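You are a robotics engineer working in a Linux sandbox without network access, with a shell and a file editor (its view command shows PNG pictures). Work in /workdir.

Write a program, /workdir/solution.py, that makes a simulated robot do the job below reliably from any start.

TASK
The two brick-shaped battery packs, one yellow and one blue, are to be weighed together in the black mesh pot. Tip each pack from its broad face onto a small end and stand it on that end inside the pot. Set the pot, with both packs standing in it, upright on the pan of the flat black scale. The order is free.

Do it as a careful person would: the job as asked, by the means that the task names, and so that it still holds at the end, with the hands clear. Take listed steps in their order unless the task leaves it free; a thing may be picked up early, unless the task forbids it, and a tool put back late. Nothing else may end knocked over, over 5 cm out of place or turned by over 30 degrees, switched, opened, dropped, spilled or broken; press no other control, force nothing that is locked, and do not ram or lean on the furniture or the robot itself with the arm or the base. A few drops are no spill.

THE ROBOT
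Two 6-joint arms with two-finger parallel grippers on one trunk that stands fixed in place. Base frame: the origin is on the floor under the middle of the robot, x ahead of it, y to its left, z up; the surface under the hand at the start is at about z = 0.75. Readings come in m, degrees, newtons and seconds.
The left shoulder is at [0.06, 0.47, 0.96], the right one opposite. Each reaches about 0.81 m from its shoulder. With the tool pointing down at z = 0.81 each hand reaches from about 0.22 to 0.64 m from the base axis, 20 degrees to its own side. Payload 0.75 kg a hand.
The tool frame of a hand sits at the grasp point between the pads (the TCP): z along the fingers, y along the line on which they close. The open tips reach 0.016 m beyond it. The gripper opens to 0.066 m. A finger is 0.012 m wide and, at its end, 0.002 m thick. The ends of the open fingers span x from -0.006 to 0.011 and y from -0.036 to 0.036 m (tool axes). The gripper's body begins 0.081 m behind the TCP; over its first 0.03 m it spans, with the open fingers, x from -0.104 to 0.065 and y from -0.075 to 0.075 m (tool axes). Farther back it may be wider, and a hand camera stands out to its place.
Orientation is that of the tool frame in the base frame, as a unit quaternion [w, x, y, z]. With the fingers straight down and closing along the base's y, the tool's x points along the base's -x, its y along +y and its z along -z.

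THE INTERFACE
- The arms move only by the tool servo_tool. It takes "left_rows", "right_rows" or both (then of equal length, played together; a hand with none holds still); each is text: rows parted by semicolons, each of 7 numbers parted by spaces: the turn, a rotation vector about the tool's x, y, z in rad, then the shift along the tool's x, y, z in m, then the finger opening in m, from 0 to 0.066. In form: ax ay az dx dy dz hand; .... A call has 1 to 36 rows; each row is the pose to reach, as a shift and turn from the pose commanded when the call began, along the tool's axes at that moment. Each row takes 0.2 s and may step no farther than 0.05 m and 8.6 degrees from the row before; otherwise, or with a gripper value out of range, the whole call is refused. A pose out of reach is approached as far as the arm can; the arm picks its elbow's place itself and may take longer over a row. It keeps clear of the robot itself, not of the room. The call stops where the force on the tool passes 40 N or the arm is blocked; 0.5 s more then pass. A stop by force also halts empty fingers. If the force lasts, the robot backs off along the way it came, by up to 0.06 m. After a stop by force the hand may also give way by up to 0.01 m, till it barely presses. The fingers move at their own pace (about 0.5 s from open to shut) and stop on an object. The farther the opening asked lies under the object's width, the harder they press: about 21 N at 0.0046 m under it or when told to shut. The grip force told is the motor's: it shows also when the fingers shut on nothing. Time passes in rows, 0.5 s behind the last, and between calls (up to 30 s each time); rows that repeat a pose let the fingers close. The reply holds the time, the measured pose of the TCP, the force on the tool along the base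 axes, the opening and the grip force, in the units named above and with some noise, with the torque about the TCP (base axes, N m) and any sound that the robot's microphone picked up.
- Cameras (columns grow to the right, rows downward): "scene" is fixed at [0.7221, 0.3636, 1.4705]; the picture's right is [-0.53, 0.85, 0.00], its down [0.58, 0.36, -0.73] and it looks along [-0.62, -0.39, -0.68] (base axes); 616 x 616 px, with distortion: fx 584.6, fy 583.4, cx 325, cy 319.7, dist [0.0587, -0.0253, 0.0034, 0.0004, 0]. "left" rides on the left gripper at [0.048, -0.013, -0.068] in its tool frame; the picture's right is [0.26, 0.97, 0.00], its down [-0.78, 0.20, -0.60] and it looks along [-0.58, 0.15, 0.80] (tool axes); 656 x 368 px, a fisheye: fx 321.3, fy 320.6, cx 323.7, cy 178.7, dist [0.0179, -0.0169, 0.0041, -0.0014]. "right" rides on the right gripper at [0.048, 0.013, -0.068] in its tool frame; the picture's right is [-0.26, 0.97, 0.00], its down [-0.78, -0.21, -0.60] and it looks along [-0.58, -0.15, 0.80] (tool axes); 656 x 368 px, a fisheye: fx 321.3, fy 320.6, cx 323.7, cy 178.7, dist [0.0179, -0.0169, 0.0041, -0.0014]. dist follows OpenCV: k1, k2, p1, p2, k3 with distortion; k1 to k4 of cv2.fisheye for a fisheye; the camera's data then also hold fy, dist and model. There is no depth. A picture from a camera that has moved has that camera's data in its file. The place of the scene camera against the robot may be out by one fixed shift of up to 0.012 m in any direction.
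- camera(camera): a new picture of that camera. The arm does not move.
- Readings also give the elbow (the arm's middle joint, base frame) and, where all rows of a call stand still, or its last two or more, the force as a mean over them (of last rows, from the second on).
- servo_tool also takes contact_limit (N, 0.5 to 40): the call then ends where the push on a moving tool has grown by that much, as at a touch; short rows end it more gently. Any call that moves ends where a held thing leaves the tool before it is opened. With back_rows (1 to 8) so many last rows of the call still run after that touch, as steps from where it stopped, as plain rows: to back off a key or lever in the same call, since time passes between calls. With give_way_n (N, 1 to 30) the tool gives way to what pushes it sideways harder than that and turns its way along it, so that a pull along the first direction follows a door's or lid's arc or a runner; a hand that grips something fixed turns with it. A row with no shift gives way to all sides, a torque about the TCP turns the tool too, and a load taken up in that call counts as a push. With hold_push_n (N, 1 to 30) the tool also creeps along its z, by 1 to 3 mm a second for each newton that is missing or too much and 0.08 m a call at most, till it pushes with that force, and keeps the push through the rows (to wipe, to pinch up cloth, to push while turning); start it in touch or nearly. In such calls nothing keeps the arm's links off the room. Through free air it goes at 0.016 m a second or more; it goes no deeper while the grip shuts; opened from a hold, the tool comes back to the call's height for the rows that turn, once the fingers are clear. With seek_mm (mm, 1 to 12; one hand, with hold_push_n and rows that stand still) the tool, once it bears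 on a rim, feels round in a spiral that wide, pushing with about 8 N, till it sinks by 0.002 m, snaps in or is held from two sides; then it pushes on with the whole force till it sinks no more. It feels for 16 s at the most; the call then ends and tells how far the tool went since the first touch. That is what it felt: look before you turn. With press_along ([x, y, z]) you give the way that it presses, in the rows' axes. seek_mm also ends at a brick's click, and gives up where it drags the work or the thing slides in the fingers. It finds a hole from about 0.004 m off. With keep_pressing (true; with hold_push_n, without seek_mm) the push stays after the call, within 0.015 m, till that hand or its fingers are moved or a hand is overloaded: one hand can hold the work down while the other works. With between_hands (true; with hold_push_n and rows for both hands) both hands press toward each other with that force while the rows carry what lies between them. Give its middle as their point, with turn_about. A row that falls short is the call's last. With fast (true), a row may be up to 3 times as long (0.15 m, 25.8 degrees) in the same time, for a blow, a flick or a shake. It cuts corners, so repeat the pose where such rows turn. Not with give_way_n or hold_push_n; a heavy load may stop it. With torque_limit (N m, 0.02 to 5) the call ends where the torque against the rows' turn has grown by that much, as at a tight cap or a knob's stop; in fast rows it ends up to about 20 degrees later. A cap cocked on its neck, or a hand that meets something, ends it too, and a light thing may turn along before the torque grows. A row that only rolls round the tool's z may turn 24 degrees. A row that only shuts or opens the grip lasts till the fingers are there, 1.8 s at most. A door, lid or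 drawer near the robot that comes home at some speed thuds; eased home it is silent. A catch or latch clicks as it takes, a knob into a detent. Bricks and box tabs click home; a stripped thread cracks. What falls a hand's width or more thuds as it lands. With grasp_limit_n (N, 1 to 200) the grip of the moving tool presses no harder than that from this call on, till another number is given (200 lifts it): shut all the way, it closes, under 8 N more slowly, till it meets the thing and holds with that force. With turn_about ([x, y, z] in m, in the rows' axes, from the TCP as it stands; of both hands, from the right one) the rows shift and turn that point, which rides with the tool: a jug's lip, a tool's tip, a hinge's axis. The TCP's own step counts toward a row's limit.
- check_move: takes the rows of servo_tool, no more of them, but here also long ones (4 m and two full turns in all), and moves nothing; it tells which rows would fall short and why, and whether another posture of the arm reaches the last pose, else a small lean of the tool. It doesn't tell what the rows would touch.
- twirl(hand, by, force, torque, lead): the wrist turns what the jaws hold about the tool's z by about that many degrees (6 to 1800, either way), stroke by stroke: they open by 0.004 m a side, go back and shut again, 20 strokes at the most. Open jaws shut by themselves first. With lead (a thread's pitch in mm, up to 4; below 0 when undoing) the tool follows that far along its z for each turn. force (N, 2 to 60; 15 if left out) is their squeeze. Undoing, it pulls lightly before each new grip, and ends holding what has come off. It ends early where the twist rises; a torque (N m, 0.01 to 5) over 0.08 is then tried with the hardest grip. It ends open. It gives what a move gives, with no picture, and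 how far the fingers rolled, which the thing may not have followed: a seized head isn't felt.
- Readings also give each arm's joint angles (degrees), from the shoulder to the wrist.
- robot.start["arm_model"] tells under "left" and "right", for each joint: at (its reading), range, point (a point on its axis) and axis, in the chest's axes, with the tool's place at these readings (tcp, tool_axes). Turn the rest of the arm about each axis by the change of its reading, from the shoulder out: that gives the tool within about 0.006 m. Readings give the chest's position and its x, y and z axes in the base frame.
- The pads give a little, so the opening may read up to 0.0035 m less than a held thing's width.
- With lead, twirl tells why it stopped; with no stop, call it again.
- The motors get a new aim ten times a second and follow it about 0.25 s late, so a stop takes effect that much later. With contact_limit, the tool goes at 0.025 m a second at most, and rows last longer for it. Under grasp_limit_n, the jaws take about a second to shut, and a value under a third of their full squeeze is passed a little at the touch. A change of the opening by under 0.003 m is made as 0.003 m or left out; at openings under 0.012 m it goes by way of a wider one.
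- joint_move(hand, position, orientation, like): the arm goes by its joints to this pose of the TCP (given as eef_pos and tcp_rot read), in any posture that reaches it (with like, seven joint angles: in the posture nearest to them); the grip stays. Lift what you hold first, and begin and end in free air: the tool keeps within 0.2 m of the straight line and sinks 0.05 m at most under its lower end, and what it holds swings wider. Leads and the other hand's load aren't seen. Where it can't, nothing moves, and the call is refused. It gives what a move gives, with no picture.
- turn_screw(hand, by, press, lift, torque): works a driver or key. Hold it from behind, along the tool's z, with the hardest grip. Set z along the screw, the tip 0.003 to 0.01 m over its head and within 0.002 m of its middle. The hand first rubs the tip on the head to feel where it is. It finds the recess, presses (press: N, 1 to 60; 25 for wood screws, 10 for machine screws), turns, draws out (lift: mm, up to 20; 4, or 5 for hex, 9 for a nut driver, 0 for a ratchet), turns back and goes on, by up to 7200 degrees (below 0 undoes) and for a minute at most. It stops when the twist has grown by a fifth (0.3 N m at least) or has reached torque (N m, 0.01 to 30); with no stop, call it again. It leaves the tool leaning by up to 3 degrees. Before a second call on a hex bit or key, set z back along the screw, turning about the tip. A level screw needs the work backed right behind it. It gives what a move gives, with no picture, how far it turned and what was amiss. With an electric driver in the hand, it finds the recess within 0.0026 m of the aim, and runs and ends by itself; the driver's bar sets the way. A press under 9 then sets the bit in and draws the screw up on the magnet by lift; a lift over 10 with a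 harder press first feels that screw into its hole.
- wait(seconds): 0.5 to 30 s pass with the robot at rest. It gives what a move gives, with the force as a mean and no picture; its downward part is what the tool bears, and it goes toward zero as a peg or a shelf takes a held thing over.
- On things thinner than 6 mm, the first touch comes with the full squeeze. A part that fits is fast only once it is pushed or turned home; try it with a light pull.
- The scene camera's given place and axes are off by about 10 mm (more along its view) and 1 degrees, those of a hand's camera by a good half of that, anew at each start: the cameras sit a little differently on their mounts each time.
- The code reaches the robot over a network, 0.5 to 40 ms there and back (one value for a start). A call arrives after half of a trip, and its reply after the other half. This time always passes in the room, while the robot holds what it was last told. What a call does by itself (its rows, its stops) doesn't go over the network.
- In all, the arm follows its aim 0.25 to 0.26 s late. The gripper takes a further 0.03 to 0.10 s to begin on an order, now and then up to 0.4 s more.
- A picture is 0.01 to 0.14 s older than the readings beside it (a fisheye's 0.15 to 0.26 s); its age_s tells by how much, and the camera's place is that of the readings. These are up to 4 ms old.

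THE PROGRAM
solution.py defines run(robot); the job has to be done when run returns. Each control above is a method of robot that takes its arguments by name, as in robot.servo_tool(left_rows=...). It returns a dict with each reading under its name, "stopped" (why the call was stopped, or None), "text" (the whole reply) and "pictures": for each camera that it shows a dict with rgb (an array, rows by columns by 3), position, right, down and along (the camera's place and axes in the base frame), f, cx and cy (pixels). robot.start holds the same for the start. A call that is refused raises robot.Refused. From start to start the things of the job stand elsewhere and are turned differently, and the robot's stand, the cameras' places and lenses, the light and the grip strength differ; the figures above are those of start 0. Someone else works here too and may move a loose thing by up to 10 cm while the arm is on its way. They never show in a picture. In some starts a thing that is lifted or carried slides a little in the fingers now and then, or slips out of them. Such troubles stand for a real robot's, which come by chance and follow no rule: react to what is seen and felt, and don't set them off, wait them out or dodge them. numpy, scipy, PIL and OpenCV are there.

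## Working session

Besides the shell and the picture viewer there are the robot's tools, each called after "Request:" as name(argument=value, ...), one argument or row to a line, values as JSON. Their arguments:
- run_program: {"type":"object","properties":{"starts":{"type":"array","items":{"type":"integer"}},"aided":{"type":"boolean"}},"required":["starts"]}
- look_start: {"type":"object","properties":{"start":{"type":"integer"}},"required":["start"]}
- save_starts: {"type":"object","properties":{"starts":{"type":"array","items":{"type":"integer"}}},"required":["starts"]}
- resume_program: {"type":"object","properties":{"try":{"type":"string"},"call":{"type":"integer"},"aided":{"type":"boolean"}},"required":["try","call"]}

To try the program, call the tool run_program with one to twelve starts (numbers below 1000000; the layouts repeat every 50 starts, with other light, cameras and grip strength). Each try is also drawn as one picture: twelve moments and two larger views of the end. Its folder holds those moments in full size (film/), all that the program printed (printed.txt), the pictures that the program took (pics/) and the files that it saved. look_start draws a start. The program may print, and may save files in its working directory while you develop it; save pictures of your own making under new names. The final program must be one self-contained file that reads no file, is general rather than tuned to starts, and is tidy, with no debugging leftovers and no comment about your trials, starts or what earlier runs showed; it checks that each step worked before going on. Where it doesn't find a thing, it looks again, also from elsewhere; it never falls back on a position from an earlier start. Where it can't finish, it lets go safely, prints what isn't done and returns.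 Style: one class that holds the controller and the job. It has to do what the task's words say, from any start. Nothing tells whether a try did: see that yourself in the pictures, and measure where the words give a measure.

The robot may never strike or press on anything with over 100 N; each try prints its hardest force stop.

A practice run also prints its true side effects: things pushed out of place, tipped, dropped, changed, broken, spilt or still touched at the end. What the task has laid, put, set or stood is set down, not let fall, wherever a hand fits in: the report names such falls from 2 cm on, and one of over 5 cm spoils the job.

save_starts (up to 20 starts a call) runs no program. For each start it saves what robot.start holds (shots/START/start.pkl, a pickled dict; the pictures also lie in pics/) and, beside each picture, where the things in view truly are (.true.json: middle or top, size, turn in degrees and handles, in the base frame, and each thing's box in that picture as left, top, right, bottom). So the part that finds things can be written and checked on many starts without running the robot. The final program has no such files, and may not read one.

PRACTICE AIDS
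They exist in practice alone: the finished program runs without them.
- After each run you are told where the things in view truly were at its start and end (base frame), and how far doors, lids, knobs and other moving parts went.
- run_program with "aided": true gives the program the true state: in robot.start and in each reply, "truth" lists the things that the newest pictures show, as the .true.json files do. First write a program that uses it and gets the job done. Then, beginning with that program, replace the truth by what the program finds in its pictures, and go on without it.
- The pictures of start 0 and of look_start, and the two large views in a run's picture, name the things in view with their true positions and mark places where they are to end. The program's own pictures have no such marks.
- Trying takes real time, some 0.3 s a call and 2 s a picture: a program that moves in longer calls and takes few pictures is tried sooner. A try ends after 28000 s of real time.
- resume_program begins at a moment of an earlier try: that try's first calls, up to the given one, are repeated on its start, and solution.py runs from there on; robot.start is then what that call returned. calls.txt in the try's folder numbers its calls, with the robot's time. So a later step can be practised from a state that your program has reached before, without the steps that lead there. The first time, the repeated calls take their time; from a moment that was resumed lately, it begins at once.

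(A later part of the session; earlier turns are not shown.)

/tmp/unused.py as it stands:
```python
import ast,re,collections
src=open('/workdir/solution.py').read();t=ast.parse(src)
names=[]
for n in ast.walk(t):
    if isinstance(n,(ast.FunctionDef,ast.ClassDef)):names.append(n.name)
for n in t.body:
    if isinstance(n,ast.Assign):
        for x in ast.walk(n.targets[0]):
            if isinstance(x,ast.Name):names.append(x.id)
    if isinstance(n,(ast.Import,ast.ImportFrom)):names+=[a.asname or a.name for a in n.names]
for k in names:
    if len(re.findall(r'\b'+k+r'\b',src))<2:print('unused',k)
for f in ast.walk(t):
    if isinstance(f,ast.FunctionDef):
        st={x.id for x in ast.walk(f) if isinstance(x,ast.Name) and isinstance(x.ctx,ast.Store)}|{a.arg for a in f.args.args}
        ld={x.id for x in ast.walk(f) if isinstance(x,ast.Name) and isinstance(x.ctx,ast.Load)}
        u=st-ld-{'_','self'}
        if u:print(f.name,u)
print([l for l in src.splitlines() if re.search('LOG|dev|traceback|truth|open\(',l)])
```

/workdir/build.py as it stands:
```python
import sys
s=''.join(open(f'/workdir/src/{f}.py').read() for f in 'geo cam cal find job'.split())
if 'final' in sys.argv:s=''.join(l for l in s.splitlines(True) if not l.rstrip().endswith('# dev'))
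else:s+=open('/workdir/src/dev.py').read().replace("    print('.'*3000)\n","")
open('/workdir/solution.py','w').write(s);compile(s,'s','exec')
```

```bash
cd /workdir && grep -v "^ *$" runs/031_start156/printed.txt | sed -n '30,175p' | cut -c1-190
```

```text
   slide pot [-0.27  0.42  1.97] [ 2.12 -0.07  0.02] 0.67 [0.61]
  #105 t213 held pot [ 368 -119  788] up 2 fit 0.67 err [ 0.1  5.1 -0.9] tilt 2
   depth 0.025
   home [ 1.5 -0.6  0.8] [ 0.2 -0.2  0.1]
   set 0.002 [-1.86 -0.89 -1.03] 0.0048
      TRUE 112 pen [ 370 -125  817] moved [  3   0 -21] tilt 0
  #112 t226 confirm pot [ 369 -123  768] up 2 fit 0.73 err [-0.3  1.2  0.5] tilt 0
  #112 t226 confirm scale [ 349 -119  766] up 2 fit 0.68 err [-0.5  0.  -1.6] tilt 0
   plan blue ('left', 1.61, array([0.28, 0.05, 0.75]), 200, 60)
  #115 t240 confirm blue [396 245 759] up 2 fit 0.77 err [-1.8  0.3 -0.7] tilt 0
  #117 t243 confirm blue [396 245 759] up 2 fit 0.77 err [-1.9  0.6 -0.9] tilt 0
   home [-0.3 -0.4 -0.8] [-0.1 -0.  -0.1]
   gripped 0.025
   text osition: [0.0001, -0.0002, 0.96] chest axes: [[1.0, 0.0, 0.0], [0.0, 1.0, 0.0], [0.0, 0.0, 1.0]] stopped in row 10 (left hand): the held thing left the tool; the commanded pose is no
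Setback: stopped in row 10 (left hand): the held thing left the tool; the commanded pose is now the measured one
      TRUE 125 blue [391 228 760] moved [ -7 -17   0] tilt 0
  #125 t258 confirm blue [391 233 756] up 2 fit 0.54 err [ 1.   5.2 -3.3] tilt 0
  #125 t258 find [0.73 0.56 0.39] blue [388 228 759] up 2 fit 0.73 err [-2.3  0.6 -0.5] tilt 0
   plan blue ('left', 1.55, array([0.28, 0.05, 0.75]), 200, 60)
  #127 t263 confirm blue [388 228 759] up 2 fit 0.76 err [-2.5  0.3 -0.4] tilt 0
  #129 t265 confirm blue [388 228 759] up 2 fit 0.76 err [-2.3  0.5 -0.8] tilt 0
   home [-0.4  0.3 -1.8] [0.2 0.2 0.3]
   gripped 0.025
      TRUE 133 blue [389 229 797] moved [-2  1 37] tilt 0
  #133 t272 nominal blue [386 228 795] up 2 fit 0.00 err [-2.2 -0.6 -1.3] tilt 0
   slide blue [ 3.55 -0.66 -1.95] [-0.34 -3.46  0.13] 0.64 [0.38]
  #133 t272 held blue [387 230 798] up 2 fit 0.64 err [-1.9  1.6  1.8] tilt 0
   depth 0.018000000000000002
      TRUE 135 blue [278  49 808] moved [-111 -180   11] tilt 85
  #135 t279 nominal blue [278  51 810] up 0 fit 0.00 err [0.3 2.1 2.7] tilt 85
   slide blue [2.12 0.16 2.9 ] [-0.17 -0.7  -0.01] 0.67 [0.37]
  #135 t279 held blue [277  50 807] up 0 fit 0.67 err [-0.9  1.5 -0.7] tilt 85
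   depth 0.0165
   home [-0.8 -1.7  0.9] [-0.3  0.2  0.2]
   set 0.002 [ 0.55 -0.49  0.3 ] 0.025
   set 0.005 [-0.6   0.68  0.75] 0.025
      TRUE 143 blue [282  48 785] moved [  4  -1 -23] tilt 90
  #143 t294 confirm blue [282  48 787] up 0 fit 0.78 err [0.7 0.8 2.5] tilt 90
   plan blue ('right', 0.96, array([ 0.36, -0.11,  0.77]), -42, -15)
  #147 t309 confirm blue [281  50 785] up 0 fit 0.70 err [-0.4  2.5  0.3] tilt 90
  #149 t312 confirm blue [281  49 784] up 0 fit 0.72 err [-0.1  1.2 -0.9] tilt 90
   home [-1.2  1.1  3.2] [0.1 0.3 0.8] [ 0.6 -0.4 -0.4]
   gripped 0.019
      TRUE 154 blue [283  46 819] moved [ 1 -2 34] tilt 89
  #154 t319 nominal blue [282  47 818] up 0 fit 0.00 err [-0.4  1.4 -0.7] tilt 89
   slide blue [-0.14 -0.21  0.88] [-0.48 -0.2  -0.01] 0.71 [0.65]
  #154 t319 held blue [282  47 817] up 0 fit 0.71 err [-0.4  1.4 -1.6] tilt 89
   depth 0.0125
   text osition: [0.0001, -0.0002, 0.96] chest axes: [[1.0, 0.0, 0.0], [0.0, 1.0, 0.0], [0.0, 0.0, 1.0]] stopped in row 7 (right hand): the held thing left the tool; the commanded pose is no
Setback: stopped in row 7 (right hand): the held thing left the tool; the commanded pose is now the measured one
      TRUE 160 blue [337   1 763] moved [ 54 -45 -56] tilt 90
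  #160 t333 confirm blue [311  22 781] up 0 fit 0.23 err [-25.7  21.9  18.8] tilt 90
  #160 t333 find [0.7  0.52 0.43] blue [336   2 761] up 1 fit 0.70 err [-0.4  1.9 -1.1] tilt 90
   plan blue None
   plan blue ('left', 6.28, array([0.35, 0.05, 0.75]), 200, -15)
  #164 t349 confirm blue [336   2 761] up 1 fit 0.69 err [-0.8  1.2 -1.1] tilt 90
  #166 t352 confirm blue [336   2 762] up 1 fit 0.80 err [-0.4  1.4 -0.9] tilt 90
   home [ 0.5 -2.7  2. ] [ 1.7 -1.4  3. ] [-0.4 -1.9  1.7] [-0.2  0.1 -0.6] [-0.5 -0.1 -0.2]
   gripped 0.019
      TRUE 173 blue [337   2 800] moved [ 0  1 37] tilt 90
  #173 t361 nominal blue [334   3 797] up 1 fit 0.00 err [-2.3  1.3 -2. ] tilt 90
   slide blue [-0.37  0.55  0.89] [-0.18  1.89 -2.67] 0.67 [0.54]
  #173 t361 held blue [334   2 796] up 1 fit 0.67 err [-2.8  1.  -3. ] tilt 90
   depth 0.0185
      TRUE 175 blue [350  51 785] moved [ 13  49 -15] tilt 88
  #175 t365 nominal blue [346  50 784] up 1 fit 0.00 err [-3.3 -0.2 -0.6] tilt 88
   slide blue [-0.31 -0.1   1.65] [-0.12 -0.32  0.47] 0.64 [0.45]
  #175 t365 held blue [346  50 782] up 1 fit 0.64 err [-3.3 -0.  -2.3] tilt 88
   depth 0.0165
   home [ 0.6 -1.3  3.2] [ 0.9 -0.8  1.4] [-0.6 -0.5 -0. ]
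   set 0.002 [ 0.37 -1.24  0.65] 0.019
   set 0.005 [-0.35  0.44  2.17] 0.019
      TRUE 184 blue [352  50 763] moved [  2  -1 -22] tilt 90
  #184 t381 confirm blue [350  50 763] up 1 fit 0.72 err [-1.5  0.1  0.5] tilt 90
   plan blue ('left', 1.57, array([0.28, 0.05, 0.75]), 200, 68)
  #186 t385 confirm blue [349  50 762] up 1 fit 0.74 err [-2.2  0.5 -0.9] tilt 90
  #188 t388 confirm blue [349  50 761] up 1 fit 0.78 err [-2.   0.9 -1.1] tilt 90
   home [ 1.2 -1.6  2.6] [-0.6  0.9  0. ] [-0.1 -0.  -0.1]
   gripped 0.019
      TRUE 193 blue [351  51 801] moved [-1  1 38] tilt 90
  #193 t395 nominal blue [347  51 799] up 1 fit 0.00 err [-3.3  0.2 -1.8] tilt 90
   slide blue [-0.15  0.14  0.96] [-0.12 -4.97 -0.17] 0.58 [0.35]
  #193 t395 held blue [348  51 797] up 1 fit 0.58 err [-2.5  0.4 -3.2] tilt 90
   depth 0.021
      TRUE 195 blue [281  51 807] moved [-70   0   6] tilt 90
  #195 t401 nominal blue [276  50 807] up 0 fit 0.00 err [-4.7 -0.3  0.4] tilt 90
   slide blue [-0.22 -0.06  0.11] [-0.09 -1.03 -0.49] 0.62 [0.61]
  #195 t401 held blue [276  50 807] up 0 fit 0.62 err [-5.  -0.3  0.5] tilt 90
   depth 0.021
   home [ 0.9 -1.9  2.5] [ 0.  -1.4  2. ] [-0.2  0.   0.2]
   set 0.002 [-0.96  1.79 -0.77] 0.019
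      TRUE 203 blue [288  49 785] moved [  7  -2 -22] tilt 90
  #203 t415 confirm blue [286  49 785] up 0 fit 0.77 err [-1.5  0.7  0.1] tilt 90
   plan blue ('right', 0.39, array([ 0.38, -0.14,  0.77]), 138, -15)
  #208 t434 confirm blue [287  49 783] up 0 fit 0.75 err [-0.4  0.8 -1.8] tilt 90
  #210 t437 confirm blue [287  49 784] up 0 fit 0.64 err [-0.7  0.  -0.3] tilt 90
   home [-1.6 -1.3 -2.5] [-0.8 -0.6 -0. ] [-0.   0.3 -0.3]
   gripped 0.019
   text osition: [0.0001, -0.0002, 0.96] chest axes: [[1.0, 0.0, 0.0], [0.0, 1.0, 0.0], [0.0, 0.0, 1.0]] stopped in row 7 (right hand): the held thing left the tool; the commanded pose is no
Setback: stopped in row 7 (right hand): the held thing left the tool; the commanded pose is now the measured one
      TRUE 219 blue [282  46 785] moved [-6 -3  0] tilt 90
  #219 t455 confirm blue [282  46 784] up 0 fit 0.73 err [ 0.3  0.2 -0.5] tilt 90
   plan blue ('right', 0.36, array([ 0.38, -0.14,  0.77]), 138, -15)
  #221 t460 confirm blue [283  47 785] up 0 fit 0.74 err [1.4 1.1 0.9] tilt 90
  #223 t464 confirm blue [281  47 782] up 0 fit 0.62 err [-0.8  1.1 -2.7] tilt 90
   home [-0.4 -0.5 -3.4] [ 0.9 -0.1  0.6] [-0.6  0.2 -0.2]
   gripped 0.019
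   text osition: [0.0001, -0.0002, 0.96] chest axes: [[1.0, 0.0, 0.0], [0.0, 1.0, 0.0], [0.0, 0.0, 1.0]] stopped in row 7 (right hand): the held thing left the tool; the commanded pose is no
Setback: stopped in row 7 (right hand): the held thing left the tool; the commanded pose is now the measured one
      TRUE 232 blue [278  40 785] moved [-4 -6  0] tilt 90
  #232 t481 confirm blue [278  40 784] up 0 fit 0.73 err [ 0.5  0.3 -0.8] tilt 90
   plan blue ('right', 0.32, array([ 0.38, -0.14,  0.77]), 138, -15)
  #234 t487 confirm blue [279  41 786] up 0 fit 0.74 err [2.  1.3 1.5] tilt 90
  #236 t490 confirm blue [277  41 782] up 0 fit 0.63 err [-0.5  1.  -2.9] tilt 90
   home [ 0.1 -0.6 -1.8] [-0.2  0.1  0.2]
   gripped 0.019
   text osition: [0.0001, -0.0002, 0.96] chest axes: [[1.0, 0.0, 0.0], [0.0, 1.0, 0.0], [0.0, 0.0, 1.0]] stopped in row 7 (right hand): the held thing left the tool; the commanded pose is no
Setback: stopped in row 7 (right hand): the held thing left the tool; the commanded pose is now the measured one
      TRUE 244 blue [271  41 785] moved [-7  1  0] tilt 90
  #244 t507 confirm blue [270  40 784] up 0 fit 0.74 err [-0.  -0.7 -0.6] tilt 90
   plan blue ('right', 0.31, array([ 0.38, -0.14,  0.77]), 138, -15)
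  #246 t513 confirm blue [271  41 785] up 0 fit 0.72 err [0.9 0.5 0.5] tilt 90
  #248 t516 confirm blue [270  41 784] up 0 fit 0.61 err [-0.1  0.1 -0.6] tilt 90
   home [-0.2 -1.  -3.6] [0.1 0.3 0.4] [-0.3  0.1 -0.2]
   gripped 0.019
      TRUE 253 blue [270  38 826] moved [-1 -3 41] tilt 88
  #253 t524 nominal blue [270  38 824] up 0 fit 0.00 err [ 0.9  0.1 -1.1] tilt 88
   slide blue [-0.89 -0.7   1.23] [ 0.2   0.98 -0.14] 0.63 [0.49]
  #253 t524 held blue [270  38 823] up 0 fit 0.63 err [ 0.3  0.6 -2.5] tilt 88
   depth 0.012
      TRUE 255 blue [ 319 -180  923] moved [  49 -218   97] tilt 89
  #255 t530 nominal blue [ 318 -179  921] up 0 fit 0.00 err [-0.5  0.4 -1.5] tilt 89
   slide blue [-0.53 -0.34  2.56] [ 1.18 -0.76  0.16] 0.6 [0.56]
  #255 t530 held blue [ 318 -178  918] up 0 fit 0.60 err [-0.1  1.2 -4.1] tilt 89
   depth 0.0095
  #255 t530 confirm pot [ 369 -123  766] up 2 fit 0.74 err [-0.1  1.1 -1.8] tilt 0
   home [-0.2  0.1  1. ] [-0.2 -0.2  0. ]
      TRUE 258 blue [ 384 -138  910] moved [ 65  42 -13] tilt 90
  #258 t534 nominal blue [ 383 -136  906] up 0 fit 0.00 err [-0.3  1.2 -3.7] tilt 90
  #258 t534 confirm pot [ 370 -125  770] up 2 fit 0.59 err [ 0.4 -0.1  2.1] tilt 0
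   home [ 0.3 -0.5  0. ] [-0.1  0.1 -0.3]
   home [ 0.2 -0.8 -2.1] [-0.2  0.1 -0.2]
   home [-0.3  0.2 -1.1] [-0.3 -0.1  0. ]
   set 0.002 [-0.56 -0.44  1.67] 0.019
   set 0.005 [-0.54 -1.28  2.26] 0.019
      TRUE 268 blue [ 384 -134  807] moved [   0    4 -103] tilt 90
```

View /workdir/runs/031_start156/film.png

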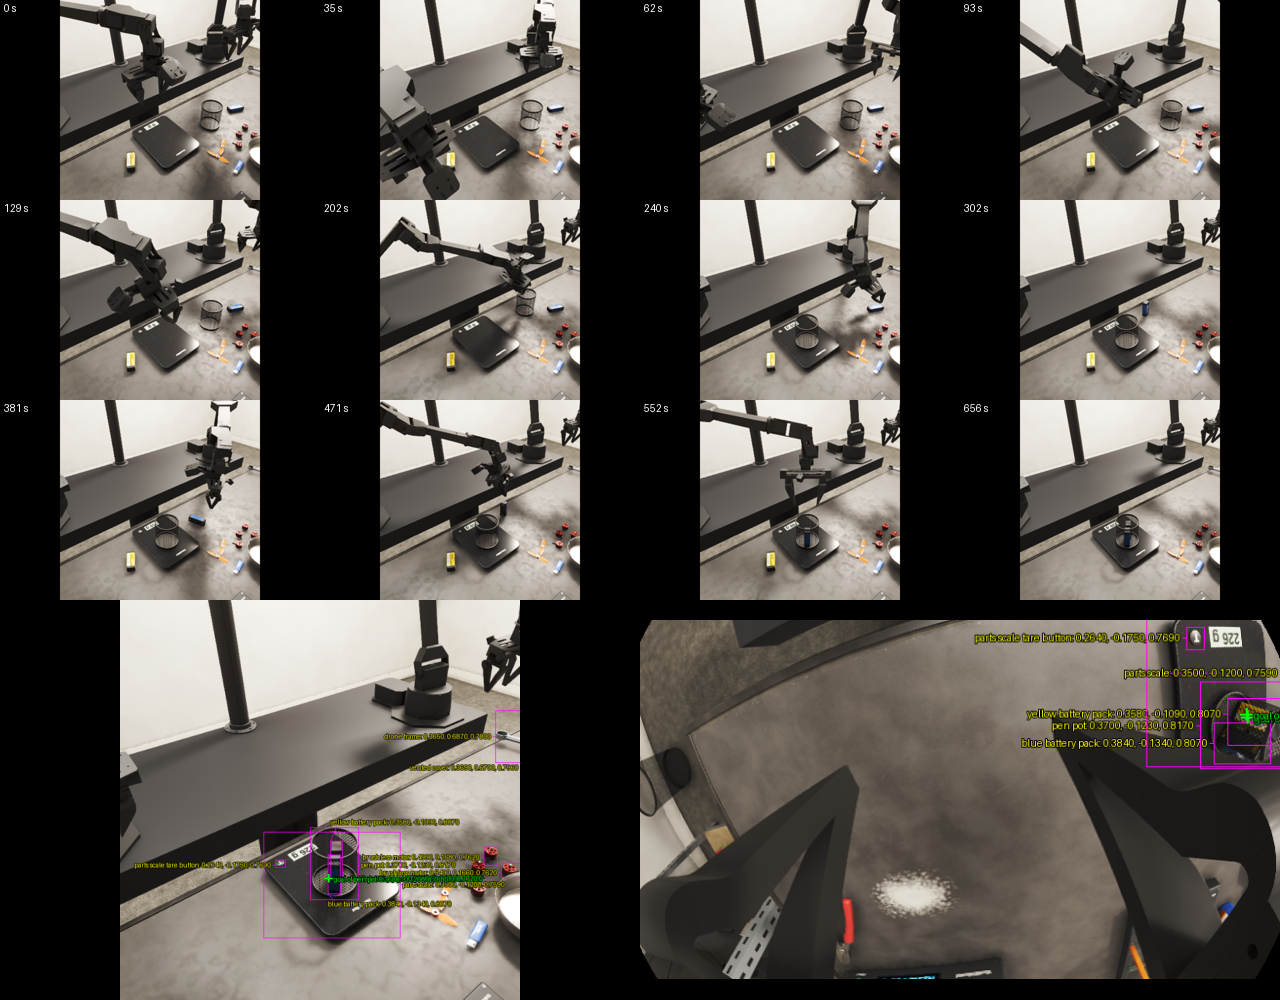

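```bash
cd /workdir && python build.py final && python /tmp/unused.py 2>/dev/null; awk 'length>120' solution.py | wc -l; grep -n "print(" solution.py; grep -n "#" solution.py | grep -v "# ---" ; cp solution.py final_v2.py; md5sum solution.py
```

```text
unused __init__
[]
0
1505:                print("Setback:", setback)
1516:                print("Setback:", setback)
1521:        print("Done." if done else "Not done: " + ("; ".join(open_points) or "the result could not be checked") + ".")
32:# Half the size of a pack's coloured sleeve, and of its black body within the rounded edges.
38:# How a pack is turned when its length, its width or its thickness is upright.
43:# A finger's cross section: distance from the tip, least and greatest x, inner and outer face.
45:# Points on the gripper's body: the finger rails, and the housings on either side of them.
50:# Poses from which the left hand looks over the middle and over its own side of the work top
51:# (x, y, z, heading, pitch); the right one mirrors them.
62:# What is added to those poses in a first tour and in later ones, so that these look from elsewhere.
876:        self.things = {}  # what is known of the scale, the pot and the packs, by name
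877:        self.unsure = set()  # the things that have to be looked at again
878:        self.failed = []  # the poses of grasps that led nowhere
880:        self.front, self.end = None, 0.68  # x of the work top's front edge, and of the surveyed ground's end
883:        self.pot_last = False  # whether the pot has to be filled before it goes onto the pan
884:        self.shifts = dict.fromkeys(THINGS, 0)  # how often each thing was merely moved to a handier place
885:        self.hand = None  # the hand that has the middle of the work top
977:        # Keep well above the robot's own stand, and above whatever lies beyond the surveyed ground.
a5076f764c5597e735def88c793762fa  solution.py
```

Request:
run_program(
  starts=[40,41,42,43,44,45,46,47,48,49],
)

```text
start 40: the program ran to its end; ended at 433 s after 213 calls; force stops 0; side effects: none; picture: runs/032_start40/film.png
truly, at the start (base frame, m): yellow battery pack middle [0.416, -0.298, 0.76], turned -34.0 degrees; pen pot top [0.362, 0.006, 0.754], turned 57.0 degrees; blue battery pack middle [0.445, 0.186, 0.76], turned 107.0 degrees; pen pot middle [0.362, 0.006, 0.799], turned 57.0 degrees; parts scale pan top [0.368, -0.17, 0.768], turned -90.0 degrees; parts scale tare button middle [0.264, -0.225, 0.769], slid to -0.0 (shut 0.0, open 0.002); parts scale middle [0.35, -0.17, 0.759], turned -90.0 degrees; brushless motor middle [0.499, 0.118, 0.762], turned -70.0 degrees; brushless motor middle [0.512, 0.069, 0.762], turned -25.0 degrees; orange propeller middle [0.523, -0.073, 0.753], turned 13.0 degrees; brushless motor middle [0.549, 0.116, 0.762], turned 60.0 degrees; orange propeller middle [0.505, -0.025, 0.753], turned -62.0 degrees; brushless motor middle [0.531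, 0.024, 0.762], turned -170.0 degrees; usb stick middle [0.593, -0.055, 0.754], turned -75.0 degrees; throttle dial middle [0.682, -0.276, 0.787], turned to 0.0 degrees (shut 0.0, open 180.0); steel parts dish middle [0.638, 0.05, 0.771], turned -90.0 degrees
truly, at the end (base frame, m): yellow battery pack middle [0.383, -0.183, 0.807], turned 150.0 degrees; pen pot top [0.37, -0.171, 0.772], turned 45.0 degrees; blue battery pack middle [0.359, -0.159, 0.807], turned -30.0 degrees; pen pot middle [0.37, -0.171, 0.817], turned 45.0 degrees; parts scale pan top [0.368, -0.17, 0.768], turned -90.0 degrees; drone frame middle [0.365, 0.637, 0.78], turned -90.0 degrees; parts scale tare button middle [0.264, -0.225, 0.769], slid to -0.0 (shut 0.0, open 0.002); parts scale middle [0.35, -0.17, 0.759], turned -90.0 degrees; wireless mouse middle [0.614, 0.307, 0.765], turned -87.0 degrees; brushless motor middle [0.499, 0.118, 0.762], turned -70.0 degrees
truly, parts that move: parts scale tare button slides from 0 (shut) to 2 (open) mm: -0 at the start, -0 to -0 on the way, -0 at the end; throttle dial turns from 0 (shut) to 180 (open) degrees: 0 at the start, 0 to 0 on the way, 0 at the end; keypad enter key slides from 0 (shut) to 1 (open) mm: -0 at the start, -0 to -0 on the way, -0 at the end; keypad three key slides from 0 (shut) to 1 (open) mm: -0 at the start, -0 to -0 on the way, -0 at the end; keypad point key slides from 0 (shut) to 1 (open) mm: -0 at the start, -0 to -0 on the way, -0 at the end; mouse menu button slides from 0 (shut) to 1 (open) mm: -0 at the start, -0 to -0 on the way, -0 at the end; mouse main button slides from 0 (shut) to 1 (open) mm: -0 at the start, -0 to -0 on the way, -0 at the end; printer door turns from 0 (shut) to 115 (open) degrees: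 0 at the start, 0 to 0 on the way, 0 at the end
Setback: the yellow hangs badly in the fingers
Done.

start 41: the program ran to its end; ended at 454 s after 225 calls; force stops 0; side effects: none; picture: runs/032_start41/film.png
truly, at the start (base frame, m): yellow battery pack middle [0.396, -0.264, 0.76], turned -67.0 degrees; pen pot top [0.272, 0.148, 0.754], turned 46.0 degrees; blue battery pack middle [0.334, 0.417, 0.76], turned 135.0 degrees; pen pot middle [0.272, 0.148, 0.799], turned 46.0 degrees; parts scale pan top [0.368, -0.07, 0.768], turned -90.0 degrees; parts scale tare button middle [0.264, -0.125, 0.769], slid to -0.0 (shut 0.0, open 0.002); parts scale middle [0.35, -0.07, 0.759], turned -90.0 degrees; brushless motor middle [0.498, 0.218, 0.762], turned -70.0 degrees; brushless motor middle [0.512, 0.169, 0.762], turned -25.0 degrees; brushless motor middle [0.549, 0.216, 0.762], turned 60.0 degrees; brushless motor middle [0.531, 0.124, 0.762], turned -170.0 degrees; orange propeller middle [0.505, 0.075, 0.753], turned -62.0 degrees; orange propeller middle [0.523, 0.027, 0.753], turned 13.0 degrees; insulating tape middle [0.632, 0.325, 0.759], turned -90.0 degrees; steel parts dish middle [0.638, 0.15, 0.771], turned -90.0 degrees; wireless mouse middle [0.614, 0.407, 0.765], turned -87.0 degrees
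truly, at the end (base frame, m): yellow battery pack middle [0.383, -0.074, 0.807], turned 75.0 degrees; pen pot top [0.368, -0.062, 0.772], turned -34.0 degrees; blue battery pack middle [0.354, -0.048, 0.807], turned -105.0 degrees; pen pot middle [0.368, -0.062, 0.817], turned -34.0 degrees; parts scale pan top [0.368, -0.07, 0.768], turned -90.0 degrees; keypad point key middle [0.574, 0.47, 0.755], slid to -0.0 (shut 0.0, open 0.001); keypad zero key middle [0.573, 0.497, 0.755], slid to -0.0 (shut 0.0, open 0.001); brushless motor middle [0.498, 0.218, 0.762], turned -70.0 degrees; keypad enter key middle [0.584, 0.451, 0.756], slid to -0.0 (shut 0.0, open 0.001); parts scale tare button middle [0.264, -0.125, 0.769], slid to -0.0 (shut 0.0, open 0.002); wireless mouse middle [0.614, 0.407, 0.765], turned -87.0 degrees; brushless motor middle [0.512, 0.169, 0.762], turned -25.0 degrees; brushless motor middle [0.549, 0.216, 0.762], turned 60.0 degrees; insulating tape middle [0.632, 0.325, 0.759], turned -90.0 degrees; parts scale middle [0.35, -0.07, 0.759], turned -90.0 degrees; pliers middle [0.583, -0.677, 0.758], turned -22.0 degrees
truly, parts that move: parts scale tare button slides from 0 (shut) to 2 (open) mm: -0 at the start, -0 to -0 on the way, -0 at the end; printer door turns from 0 (shut) to 115 (open) degrees: 0 at the start, 0 to 0 on the way, 0 at the end; alcohol spray trigger turns from 0 (shut) to 20 (open) degrees: -0 at the start, -0 to -0 on the way, -0 at the end; throttle dial turns from 0 (shut) to 180 (open) degrees: 0 at the start, 0 to 0 on the way, 0 at the end; keypad point key slides from 0 (shut) to 1 (open) mm: -0 at the start, -0 to -0 on the way, -0 at the end; keypad enter key slides from 0 (shut) to 1 (open) mm: -0 at the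 start, -0 to -0 on the way, -0 at the end; keypad zero key slides from 0 (shut) to 1 (open) mm: -0 at the start, -0 to -0 on the way, -0 at the end; keypad three key slides from 0 (shut) to 1 (open) mm: -0 at the start, -0 to -0 on the way, -0 at the end
Setback: stopped in row 5 (right hand): the held thing left the tool; the commanded pose is now the measured one
Setback: stopped in row 8 (right hand): the held thing left the tool; the commanded pose is now the measured one
Done.

start 42: the program ran to its end; ended at 415 s after 201 calls; force stops 0; side effects: none; picture: runs/032_start42/film.png
truly, at the start (base frame, m): yellow battery pack middle [0.502, -0.288, 0.76], turned -102.0 degrees; pen pot top [0.345, 0.106, 0.754], turned 45.0 degrees; blue battery pack middle [0.473, 0.198, 0.76], turned 0.0 degrees; pen pot middle [0.345, 0.106, 0.799], turned 45.0 degrees; parts scale pan top [0.418, -0.12, 0.768], turned -90.0 degrees; parts scale tare button middle [0.314, -0.175, 0.769], slid to -0.0 (shut 0.0, open 0.002); parts scale middle [0.4, -0.12, 0.759], turned -90.0 degrees; brushless motor middle [0.549, 0.168, 0.762], turned -70.0 degrees; brushless motor middle [0.562, 0.119, 0.762], turned -25.0 degrees; orange propeller middle [0.555, 0.025, 0.753], turned -62.0 degrees; brushless motor middle [0.581, 0.074, 0.762], turned -170.0 degrees; orange propeller middle [0.573, -0.023, 0.753], turned 13.0 degrees; brushless motor middle [0.599, 0.166, 0.762], turned 60.0 degrees; usb stick middle [0.643, -0.005, 0.754], turned -75.0 degrees; steel parts dish middle [0.688, 0.1, 0.771], turned -90.0 degrees
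truly, at the end (base frame, m): yellow battery pack middle [0.409, -0.103, 0.807], turned 129.0 degrees; pen pot top [0.419, -0.117, 0.772], turned 32.0 degrees; blue battery pack middle [0.434, -0.131, 0.807], turned 129.0 degrees; pen pot middle [0.419, -0.117, 0.817], turned 32.0 degrees; parts scale pan top [0.418, -0.12, 0.768], turned -90.0 degrees; parts scale tare button middle [0.314, -0.175, 0.769], slid to -0.0 (shut 0.0, open 0.002); drone frame middle [0.415, 0.687, 0.78], turned -90.0 degrees; parts scale middle [0.4, -0.12, 0.759], turned -90.0 degrees; brushless motor middle [0.549, 0.168, 0.762], turned -70.0 degrees
truly, parts that move: parts scale tare button slides from 0 (shut) to 2 (open) mm: -0 at the start, -0 to -0 on the way, -0 at the end; keypad enter key slides from 0 (shut) to 1 (open) mm: -0 at the start, -0 to -0 on the way, -0 at the end; keypad point key slides from 0 (shut) to 1 (open) mm: -0 at the start, -0 to -0 on the way, -0 at the end; throttle dial turns from 0 (shut) to 180 (open) degrees: 0 at the start, 0 to 0 on the way, 0 at the end; printer door turns from 0 (shut) to 115 (open) degrees: 0 at the start, 0 to 0 on the way, 0 at the end; alcohol spray trigger turns from 0 (shut) to 20 (open) degrees: -0 at the start, -0 to -0 on the way, -0 at the end; mouse menu button slides from 0 (shut) to 1 (open) mm: -0 at the start, -0 to -0 on the way, -0 at the end; keypad zero key slides from 0 (shut) to 1 (open) mm: -0 at the start, -0 to -0 on the way, -0 at the end
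Done.

start 43: the program ran to its end; ended at 527 s after 271 calls; force stops 1, the hardest at 47 N; side effects: none; picture: runs/032_start43/film.png
truly, at the start (base frame, m): yellow battery pack middle [0.474, -0.356, 0.76], turned 72.0 degrees; pen pot top [0.389, 0.133, 0.754], turned -82.0 degrees; blue battery pack middle [0.302, 0.271, 0.76], turned -79.0 degrees; pen pot middle [0.389, 0.133, 0.799], turned -82.0 degrees; parts scale pan top [0.418, -0.17, 0.768], turned -90.0 degrees; parts scale tare button middle [0.314, -0.225, 0.769], slid to -0.0 (shut 0.0, open 0.002); parts scale middle [0.4, -0.17, 0.759], turned -90.0 degrees; orange propeller middle [0.555, -0.025, 0.753], turned -62.0 degrees; orange propeller middle [0.573, -0.073, 0.753], turned 13.0 degrees; brushless motor middle [0.581, 0.024, 0.762], turned -170.0 degrees; brushless motor middle [0.562, 0.069, 0.762], turned -25.0 degrees; usb stick middle [0.643, -0.055, 0.754], turned -75.0 degrees; brushless motor middle [0.549, 0.118, 0.762], turned -70.0 degrees; brushless motor middle [0.599, 0.116, 0.762], turned 60.0 degrees
truly, at the end (base frame, m): yellow battery pack middle [0.419, -0.144, 0.807], turned -27.0 degrees; blue battery pack middle [0.438, -0.173, 0.807], turned -27.0 degrees; pen pot middle [0.429, -0.161, 0.817], turned -154.0 degrees; parts scale pan top [0.418, -0.17, 0.768], turned -90.0 degrees; vented cover middle [0.419, 0.62, 0.796], turned -90.0 degrees; parts scale tare button middle [0.314, -0.225, 0.769], slid to -0.0 (shut 0.0, open 0.002); drone frame middle [0.415, 0.637, 0.78], turned -90.0 degrees; parts scale middle [0.4, -0.17, 0.759], turned -90.0 degrees; down arrow key middle [0.621, 0.45, 0.755], slid to -0.0 (shut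 0.0, open 0.001); left arrow key middle [0.62, 0.468, 0.755], slid to -0.0 (shut 0.0, open 0.001); right arrow key middle [0.622, 0.431, 0.755], slid to -0.0 (shut 0.0, open 0.001); right control key middle [0.619, 0.498, 0.755], slid to -0.0 (shut 0.0, open 0.001); keypad zero key middle [0.623, 0.397, 0.755], slid to -0.0 (shut 0.0, open 0.001); keypad point key middle [0.624, 0.369, 0.755], slid to -0.0 (shut 0.0, open 0.001); keypad one key middle [0.641, 0.407, 0.756], slid to -0.0 (shut 0.0, open 0.001); keypad two key middle [0.641, 0.388, 0.756], slid to -0.0 (shut 0.0, open 0.001)
truly, parts that move: parts scale tare button slides from 0 (shut) to 2 (open) mm: -0 at the start, -0 to -0 on the way, -0 at the end; keypad point key slides from 0 (shut) to 1 (open) mm: -0 at the start, -0 to -0 on the way, -0 at the end; keypad enter key slides from 0 (shut) to 1 (open) mm: -0 at the start, -0 to -0 on the way, -0 at the end; mouse menu button slides from 0 (shut) to 1 (open) mm: -0 at the start, -0 to -0 on the way, -0 at the end; throttle dial turns from 0 (shut) to 180 (open) degrees: 0 at the start, 0 to 0 on the way, 0 at the end; printer door turns from 0 (shut) to 115 (open) degrees: 0 at the start, 0 to 0 on the way, 0 at the end; keypad zero key slides from 0 (shut) to 1 (open) mm: -0 at the start, -0 to -0 on the way, -0 at the end; right arrow key slides from 0 (shut) to 1 (open) mm: -0 at the start, -0 to -0 on the way, -0 at the end
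Setback: stopped in row 6 (right hand): the held thing left the tool; the commanded pose is now the measured one
Setback: stopped in row 2 (right hand): the force on the tool passed its limit at 47 N (the readings are from after the stop); the commanded pose is now the measured one
Setback: the pot isn't where it was
Done.

start 44: the program ran to its end; ended at 399 s after 197 calls; force stops 0; side effects: none; picture: runs/032_start44/film.png
truly, at the start (base frame, m): yellow battery pack middle [0.465, -0.293, 0.76], turned 48.0 degrees; pen pot top [0.282, 0.181, 0.754], turned 162.0 degrees; blue battery pack middle [0.35, 0.346, 0.76], turned -15.0 degrees; pen pot middle [0.282, 0.181, 0.799], turned 162.0 degrees; parts scale pan top [0.368, -0.07, 0.768], turned -90.0 degrees; parts scale tare button middle [0.264, -0.125, 0.769], slid to -0.0 (shut 0.0, open 0.002); parts scale middle [0.35, -0.07, 0.759], turned -90.0 degrees; brushless motor middle [0.498, 0.218, 0.762], turned -70.0 degrees; brushless motor middle [0.512, 0.169, 0.762], turned -25.0 degrees; brushless motor middle [0.549, 0.216, 0.762], turned 60.0 degrees; brushless motor middle [0.531, 0.124, 0.762], turned -170.0 degrees; orange propeller middle [0.523, 0.027, 0.753], turned 13.0 degrees; orange propeller middle [0.505, 0.075, 0.753], turned -62.0 degrees; wireless mouse middle [0.614, 0.407, 0.765], turned -87.0 degrees; insulating tape middle [0.632, 0.325, 0.759], turned -90.0 degrees; keypad enter key middle [0.584, 0.451, 0.756], slid to -0.0 (shut 0.0, open 0.001)
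truly, at the end (base frame, m): yellow battery pack middle [0.382, -0.073, 0.807], turned -174.0 degrees; pen pot top [0.368, -0.065, 0.772], turned 83.0 degrees; blue battery pack middle [0.355, -0.055, 0.807], turned -174.0 degrees; pen pot middle [0.368, -0.065, 0.817], turned 83.0 degrees; parts scale pan top [0.368, -0.07, 0.768], turned -90.0 degrees; keypad point key middle [0.574, 0.47, 0.755], slid to -0.0 (shut 0.0, open 0.001); keypad zero key middle [0.573, 0.497, 0.755], slid to -0.0 (shut 0.0, open 0.001); brushless motor middle [0.498, 0.218, 0.762], turned -70.0 degrees; parts scale tare button middle [0.264, -0.125, 0.769], slid to -0.0 (shut 0.0, open 0.002); keypad enter key middle [0.584, 0.451, 0.756], slid to -0.0 (shut 0.0, open 0.001); keypad three key middle [0.592, 0.47, 0.756], slid to -0.0 (shut 0.0, open 0.001); wireless mouse middle [0.614, 0.407, 0.765], turned -87.0 degrees; brushless motor middle [0.512, 0.169, 0.762], turned -25.0 degrees; brushless motor middle [0.549, 0.216, 0.762], turned 60.0 degrees; insulating tape middle [0.632, 0.325, 0.759], turned -90.0 degrees; parts scale middle [0.35, -0.07, 0.759], turned -90.0 degrees
truly, parts that move: parts scale tare button slides from 0 (shut) to 2 (open) mm: -0 at the start, -0 to -0 on the way, -0 at the end; keypad enter key slides from 0 (shut) to 1 (open) mm: -0 at the start, -0 to -0 on the way, -0 at the end; printer door turns from 0 (shut) to 115 (open) degrees: 0 at the start, 0 to 0 on the way, 0 at the end; throttle dial turns from 0 (shut) to 180 (open) degrees: 0 at the start, 0 to 0 on the way, 0 at the end; alcohol spray trigger turns from 0 (shut) to 20 (open) degrees: -0 at the start, -0 to -0 on the way, -0 at the end; keypad point key slides from 0 (shut) to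 1 (open) mm: -0 at the start, -0 to -0 on the way, -0 at the end; keypad zero key slides from 0 (shut) to 1 (open) mm: -0 at the start, -0 to -0 on the way, -0 at the end; keypad three key slides from 0 (shut) to 1 (open) mm: -0 at the start, -0 to -0 on the way, -0 at the end
Done.

start 45: the program ran to its end; ended at 416 s after 204 calls; force stops 0; side effects: none; picture: runs/032_start45/film.png
truly, at the start (base frame, m): yellow battery pack middle [0.395, -0.416, 0.76], turned -36.0 degrees; pen pot top [0.368, 0.051, 0.754], turned -53.0 degrees; blue battery pack middle [0.379, 0.242, 0.76], turned 28.0 degrees; pen pot middle [0.368, 0.051, 0.799], turned -53.0 degrees; parts scale pan top [0.368, -0.12, 0.768], turned -90.0 degrees; throttle dial middle [0.682, -0.226, 0.787], turned to 0.0 degrees (shut 0.0, open 180.0); parts scale middle [0.35, -0.12, 0.759], turned -90.0 degrees; brushless motor middle [0.512, 0.119, 0.762], turned -25.0 degrees; brushless motor middle [0.499, 0.168, 0.762], turned -70.0 degrees; orange propeller middle [0.505, 0.025, 0.753], turned -62.0 degrees; parts scale tare button middle [0.264, -0.175, 0.769], slid to -0.0 (shut 0.0, open 0.002); brushless motor middle [0.531, 0.074, 0.762], turned -170.0 degrees; brushless motor middle [0.549, 0.166, 0.762], turned 60.0 degrees; orange propeller middle [0.523, -0.023, 0.753], turned 13.0 degrees; usb stick middle [0.593, -0.005, 0.754], turned -75.0 degrees; propeller guard lid middle [0.812, -0.17, 0.868], turned to -0.0 degrees (shut 0.0, open 100.0)
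truly, at the end (base frame, m): yellow battery pack middle [0.36, -0.112, 0.807], turned 26.0 degrees; pen pot top [0.373, -0.122, 0.772], turned -82.0 degrees; blue battery pack middle [0.39, -0.132, 0.807], turned 26.0 degrees; pen pot middle [0.373, -0.122, 0.817], turned -82.0 degrees; parts scale pan top [0.368, -0.12, 0.768], turned -90.0 degrees; parts scale tare button middle [0.264, -0.175, 0.769], slid to -0.0 (shut 0.0, open 0.002); parts scale middle [0.35, -0.12, 0.759], turned -90.0 degrees; wireless mouse middle [0.614, 0.357, 0.765], turned -87.0 degrees; brushless motor middle [0.499, 0.168, 0.762], turned -70.0 degrees
truly, parts that move: throttle dial turns from 0 (shut) to 180 (open) degrees: 0 at the start, 0 to 0 on the way, 0 at the end; parts scale tare button slides from 0 (shut) to 2 (open) mm: -0 at the start, -0 to -0 on the way, -0 at the end; propeller guard lid turns from 0 (shut) to 100 (open) degrees: -0 at the start, -0 to -0 on the way, -0 at the end; mouse menu button slides from 0 (shut) to 1 (open) mm: -0 at the start, -0 to -0 on the way, -0 at the end; keypad enter key slides from 0 (shut) to 1 (open) mm: -0 at the start, -0 to -0 on the way, -0 at the end; printer door turns from 0 (shut) to 115 (open) degrees: 0 at the start, 0 to 0 on the way, 0 at the end; keypad point key slides from 0 (shut) to 1 (open) mm: -0 at the start, -0 to -0 on the way, -0 at the end; keypad zero key slides from 0 (shut) to 1 (open) mm: -0 at the start, -0 to -0 on the way, -0 at the end
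Done.

start 46: the program ran to its end; ended at 460 s after 236 calls; force stops 0; side effects: none; picture: runs/032_start46/film.png
truly, at the start (base frame, m): yellow battery pack middle [0.294, -0.36, 0.76], turned -122.0 degrees; pen pot top [0.33, 0.07, 0.754], turned 54.0 degrees; blue battery pack middle [0.334, 0.171, 0.76], turned -179.0 degrees; pen pot middle [0.33, 0.07, 0.799], turned 54.0 degrees; parts scale pan top [0.368, -0.12, 0.768], turned -90.0 degrees; brushless motor middle [0.512, 0.119, 0.762], turned -25.0 degrees; throttle dial middle [0.682, -0.226, 0.787], turned to 0.0 degrees (shut 0.0, open 180.0); orange propeller middle [0.505, 0.025, 0.753], turned -62.0 degrees; brushless motor middle [0.499, 0.168, 0.762], turned -70.0 degrees; brushless motor middle [0.531, 0.074, 0.762], turned -170.0 degrees; parts scale middle [0.35, -0.12, 0.759], turned -90.0 degrees; orange propeller middle [0.523, -0.023, 0.753], turned 13.0 degrees; brushless motor middle [0.549, 0.166, 0.762], turned 60.0 degrees; parts scale tare button middle [0.264, -0.175, 0.769], slid to -0.0 (shut 0.0, open 0.002); usb stick middle [0.593, -0.005, 0.754], turned -75.0 degrees; steel parts dish middle [0.638, 0.1, 0.771], turned -90.0 degrees
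truly, at the end (base frame, m): yellow battery pack middle [0.38, -0.128, 0.807], turned -26.0 degrees; pen pot top [0.367, -0.113, 0.772], turned 34.0 degrees; blue battery pack middle [0.356, -0.103, 0.807], turned -26.0 degrees; pen pot middle [0.367, -0.113, 0.817], turned 34.0 degrees; parts scale pan top [0.368, -0.12, 0.768], turned -90.0 degrees; parts scale tare button middle [0.264, -0.175, 0.769], slid to -0.0 (shut 0.0, open 0.002); parts scale middle [0.35, -0.12, 0.759], turned -90.0 degrees; brushless motor middle [0.499, 0.168, 0.762], turned -70.0 degrees
truly, parts that move: throttle dial turns from 0 (shut) to 180 (open) degrees: 0 at the start, 0 to 0 on the way, 0 at the end; parts scale tare button slides from 0 (shut) to 2 (open) mm: -0 at the start, -0 to -0 on the way, -0 at the end; keypad enter key slides from 0 (shut) to 1 (open) mm: -0 at the start, -0 to -0 on the way, -0 at the end; mouse menu button slides from 0 (shut) to 1 (open) mm: -0 at the start, -0 to -0 on the way, -0 at the end; printer door turns from 0 (shut) to 115 (open) degrees: 0 at the start, 0 to 0 on the way, 0 at the end; alcohol spray trigger turns from 0 (shut) to 20 (open) degrees: -0 at the start, -0 to -0 on the way, -0 at the end; keypad point key slides from 0 (shut) to 1 (open) mm: -0 at the start, -0 to -0 on the way, -0 at the end; keypad zero key slides from 0 (shut) to 1 (open) mm: -0 at the start, -0 to -0 on the way, -0 at the end
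Setback: the pot has been moved
Setback: stopped in row 7 (right hand): the held thing left the tool; the commanded pose is now the measured one
Setback: stopped in row 5 (right hand): the held thing left the tool; the commanded pose is now the measured one
Done.

start 47: the program ran to its end; ended at 414 s after 200 calls; force stops 0; side effects: none; picture: runs/032_start47/film.png
truly, at the start (base frame, m): yellow battery pack middle [0.469, -0.314, 0.76], turned 6.0 degrees; pen pot top [0.322, 0.161, 0.754], turned 161.0 degrees; blue battery pack middle [0.486, 0.348, 0.76], turned 163.0 degrees; pen pot middle [0.322, 0.161, 0.799], turned 161.0 degrees; parts scale pan top [0.418, -0.12, 0.768], turned -90.0 degrees; parts scale tare button middle [0.314, -0.175, 0.769], slid to -0.0 (shut 0.0, open 0.002); parts scale middle [0.4, -0.12, 0.759], turned -90.0 degrees; brushless motor middle [0.548, 0.168, 0.762], turned -70.0 degrees; orange propeller middle [0.573, -0.023, 0.753], turned 13.0 degrees; orange propeller middle [0.555, 0.025, 0.753], turned -62.0 degrees; brushless motor middle [0.562, 0.119, 0.762], turned -25.0 degrees; brushless motor middle [0.599, 0.166, 0.762], turned 60.0 degrees; brushless motor middle [0.581, 0.074, 0.762], turned -170.0 degrees; usb stick middle [0.643, -0.005, 0.754], turned -75.0 degrees
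truly, at the end (base frame, m): yellow battery pack middle [0.407, -0.101, 0.807], turned -71.0 degrees; pen pot top [0.418, -0.115, 0.772], turned 169.0 degrees; blue battery pack middle [0.43, -0.126, 0.807], turned 109.0 degrees; pen pot middle [0.418, -0.115, 0.817], turned 169.0 degrees; parts scale pan top [0.418, -0.12, 0.768], turned -90.0 degrees; parts scale tare button middle [0.314, -0.175, 0.769], slid to -0.0 (shut 0.0, open 0.002); drone frame middle [0.415, 0.687, 0.78], turned -90.0 degrees; parts scale middle [0.4, -0.12, 0.759], turned -90.0 degrees; keypad enter key middle [0.634, 0.401, 0.756], slid to -0.0 (shut 0.0, open 0.001); brushless motor middle [0.548, 0.168, 0.762], turned -70.0 degrees; wireless mouse middle [0.664, 0.357, 0.765], turned -87.0 degrees
truly, parts that move: parts scale tare button slides from 0 (shut) to 2 (open) mm: -0 at the start, -0 to -0 on the way, -0 at the end; keypad enter key slides from 0 (shut) to 1 (open) mm: -0 at the start, -0 to -0 on the way, -0 at the end; keypad point key slides from 0 (shut) to 1 (open) mm: -0 at the start, -0 to -0 on the way, -0 at the end; throttle dial turns from 0 (shut) to 180 (open) degrees: 0 at the start, 0 to 0 on the way, 0 at the end; printer door turns from 0 (shut) to 115 (open) degrees: 0 at the start, 0 to 0 on the way, 0 at the end; keypad zero key slides from 0 (shut) to 1 (open) mm: -0 at the start, -0 to -0 on the way, -0 at the end; right arrow key slides from 0 (shut) to 1 (open) mm: -0 at the start, -0 to -0 on the way, -0 at the end; down arrow key slides from 0 (shut) to 1 (open) mm: -0 at the start, -0 to -0 on the way, -0 at the end
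Done.

start 48: the program ran to its end; ended at 415 s after 204 calls; force stops 0; side effects: none; picture: runs/032_start48/film.png
truly, at the start (base frame, m): yellow battery pack middle [0.32, -0.376, 0.76], turned 78.0 degrees; pen pot top [0.398, 0.212, 0.754], turned 116.0 degrees; blue battery pack middle [0.396, 0.314, 0.76], turned -83.0 degrees; pen pot middle [0.398, 0.212, 0.799], turned 116.0 degrees; parts scale pan top [0.368, -0.07, 0.768], turned -90.0 degrees; parts scale tare button middle [0.264, -0.125, 0.769], slid to -0.0 (shut 0.0, open 0.002); parts scale middle [0.35, -0.07, 0.759], turned -90.0 degrees; brushless motor middle [0.498, 0.218, 0.762], turned -70.0 degrees; brushless motor middle [0.512, 0.169, 0.762], turned -25.0 degrees; brushless motor middle [0.549, 0.216, 0.762], turned 60.0 degrees; brushless motor middle [0.531, 0.124, 0.762], turned -170.0 degrees; insulating tape middle [0.632, 0.325, 0.759], turned -90.0 degrees; wireless mouse middle [0.614, 0.407, 0.765], turned -87.0 degrees; orange propeller middle [0.505, 0.075, 0.753], turned -62.0 degrees; keypad enter key middle [0.584, 0.451, 0.756], slid to -0.0 (shut 0.0, open 0.001); mouse menu button middle [0.64, 0.397, 0.767], slid to -0.0 (shut 0.0, open 0.001)
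truly, at the end (base frame, m): yellow battery pack middle [0.389, -0.077, 0.807], turned -174.0 degrees; pen pot top [0.373, -0.068, 0.772], turned 83.0 degrees; blue battery pack middle [0.359, -0.057, 0.807], turned -174.0 degrees; pen pot middle [0.373, -0.068, 0.817], turned 83.0 degrees; parts scale pan top [0.368, -0.07, 0.768], turned -90.0 degrees; vented cover middle [0.369, 0.721, 0.796], turned -90.0 degrees; drone frame middle [0.365, 0.737, 0.78], turned -90.0 degrees; parts scale tare button middle [0.264, -0.125, 0.769], slid to -0.0 (shut 0.0, open 0.002); brushless motor middle [0.498, 0.218, 0.762], turned -70.0 degrees; wireless mouse middle [0.614, 0.407, 0.765], turned -87.0 degrees; brushless motor middle [0.549, 0.216, 0.762], turned 60.0 degrees; brushless motor middle [0.512, 0.169, 0.762], turned -25.0 degrees; printer door middle [0.695, -0.572, 0.915], turned to 0.0 degrees (shut 0.0, open 115.0); pliers middle [0.583, -0.677, 0.758], turned -22.0 degrees; parts scale middle [0.35, -0.07, 0.759], turned -90.0 degrees; insulating tape middle [0.632, 0.325, 0.759], turned -90.0 degrees
truly, parts that move: parts scale tare button slides from 0 (shut) to 2 (open) mm: -0 at the start, -0 to -0 on the way, -0 at the end; keypad enter key slides from 0 (shut) to 1 (open) mm: -0 at the start, -0 to -0 on the way, -0 at the end; mouse menu button slides from 0 (shut) to 1 (open) mm: -0 at the start, -0 to -0 on the way, -0 at the end; printer door turns from 0 (shut) to 115 (open) degrees: 0 at the start, 0 to 0 on the way, 0 at the end; throttle dial turns from 0 (shut) to 180 (open) degrees: 0 at the start, 0 to 0 on the way, 0 at the end; alcohol spray trigger turns from 0 (shut) to 20 (open) degrees: -0 at the start, -0 to -0 on the way, -0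 at the end; keypad point key slides from 0 (shut) to 1 (open) mm: -0 at the start, -0 to -0 on the way, -0 at the end; keypad zero key slides from 0 (shut) to 1 (open) mm: -0 at the start, -0 to -0 on the way, -0 at the end
Setback: the pot isn't where it was
Done.

start 49: the program ran to its end; ended at 401 s after 196 calls; force stops 0; side effects: none; picture: runs/032_start49/film.png
truly, at the start (base frame, m): yellow battery pack middle [0.253, -0.307, 0.76], turned -51.0 degrees; pen pot top [0.329, 0.103, 0.754], turned 130.0 degrees; blue battery pack middle [0.401, 0.38, 0.76], turned 19.0 degrees; pen pot middle [0.329, 0.103, 0.799], turned 130.0 degrees; parts scale pan top [0.368, -0.12, 0.768], turned -90.0 degrees; brushless motor middle [0.498, 0.168, 0.762], turned -70.0 degrees; parts scale middle [0.35, -0.12, 0.759], turned -90.0 degrees; parts scale tare button middle [0.264, -0.175, 0.769], slid to -0.0 (shut 0.0, open 0.002); brushless motor middle [0.512, 0.119, 0.762], turned -25.0 degrees; brushless motor middle [0.549, 0.166, 0.762], turned 60.0 degrees; orange propeller middle [0.505, 0.025, 0.753], turned -62.0 degrees; orange propeller middle [0.523, -0.023, 0.753], turned 13.0 degrees; steel parts dish middle [0.638, 0.1, 0.771], turned -90.0 degrees; insulating tape middle [0.632, 0.275, 0.759], turned -90.0 degrees; usb stick middle [0.593, -0.005, 0.754], turned -75.0 degrees; wireless mouse middle [0.614, 0.357, 0.765], turned -87.0 degrees
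truly, at the end (base frame, m): yellow battery pack middle [0.381, -0.129, 0.807], turned -150.0 degrees; pen pot top [0.367, -0.116, 0.772], turned 97.0 degrees; blue battery pack middle [0.353, -0.104, 0.807], turned -150.0 degrees; pen pot middle [0.367, -0.116, 0.817], turned 97.0 degrees; parts scale pan top [0.368, -0.12, 0.768], turned -90.0 degrees; vented cover middle [0.369, 0.671, 0.796], turned -90.0 degrees; drone frame middle [0.365, 0.687, 0.78], turned -90.0 degrees; parts scale tare button middle [0.264, -0.175, 0.769], slid to -0.0 (shut 0.0, open 0.002); keypad zero key middle [0.573, 0.447, 0.755], slid to -0.0 (shut 0.0, open 0.001); right arrow key middle [0.572, 0.481, 0.755], slid to -0.0 (shut 0.0, open 0.001); down arrow key middle [0.571, 0.5, 0.755], slid to -0.0 (shut 0.0, open 0.001); left arrow key middle [0.57, 0.518, 0.755], slid to -0.0 (shut 0.0, open 0.001); right control key middle [0.569, 0.548, 0.755], slid to -0.0 (shut 0.0, open 0.001); keypad one key middle [0.591, 0.457, 0.756], slid to -0.0 (shut 0.0, open 0.001); keypad two key middle [0.591, 0.439, 0.756], slid to -0.0 (shut 0.0, open 0.001); keypad three key middle [0.592, 0.42, 0.756], slid to -0.0 (shut 0.0, open 0.001)
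truly, parts that move: parts scale tare button slides from 0 (shut) to 2 (open) mm: -0 at the start, -0 to -0 on the way, -0 at the end; keypad enter key slides from 0 (shut) to 1 (open) mm: -0 at the start, -0 to -0 on the way, -0 at the end; mouse menu button slides from 0 (shut) to 1 (open) mm: -0 at the start, -0 to -0 on the way, -0 at the end; throttle dial turns from 0 (shut) to 180 (open) degrees: 0 at the start, 0 to 0 on the way, 0 at the end; printer door turns from 0 (shut) to 115 (open) degrees: 0 at the start, 0 to 0 on the way, 0 at the end; keypad point key slides from 0 (shut) to 1 (open) mm: -0 at the start, -0 to -0 on the way, -0 at the end; keypad zero key slides from 0 (shut) to 1 (open) mm: -0 at the start, -0 to -0 on the way, -0 at the end; right arrow key slides from 0 (shut) to 1 (open) mm: -0 at the start, -0 to -0 on the way, -0 at the end
Done.
```

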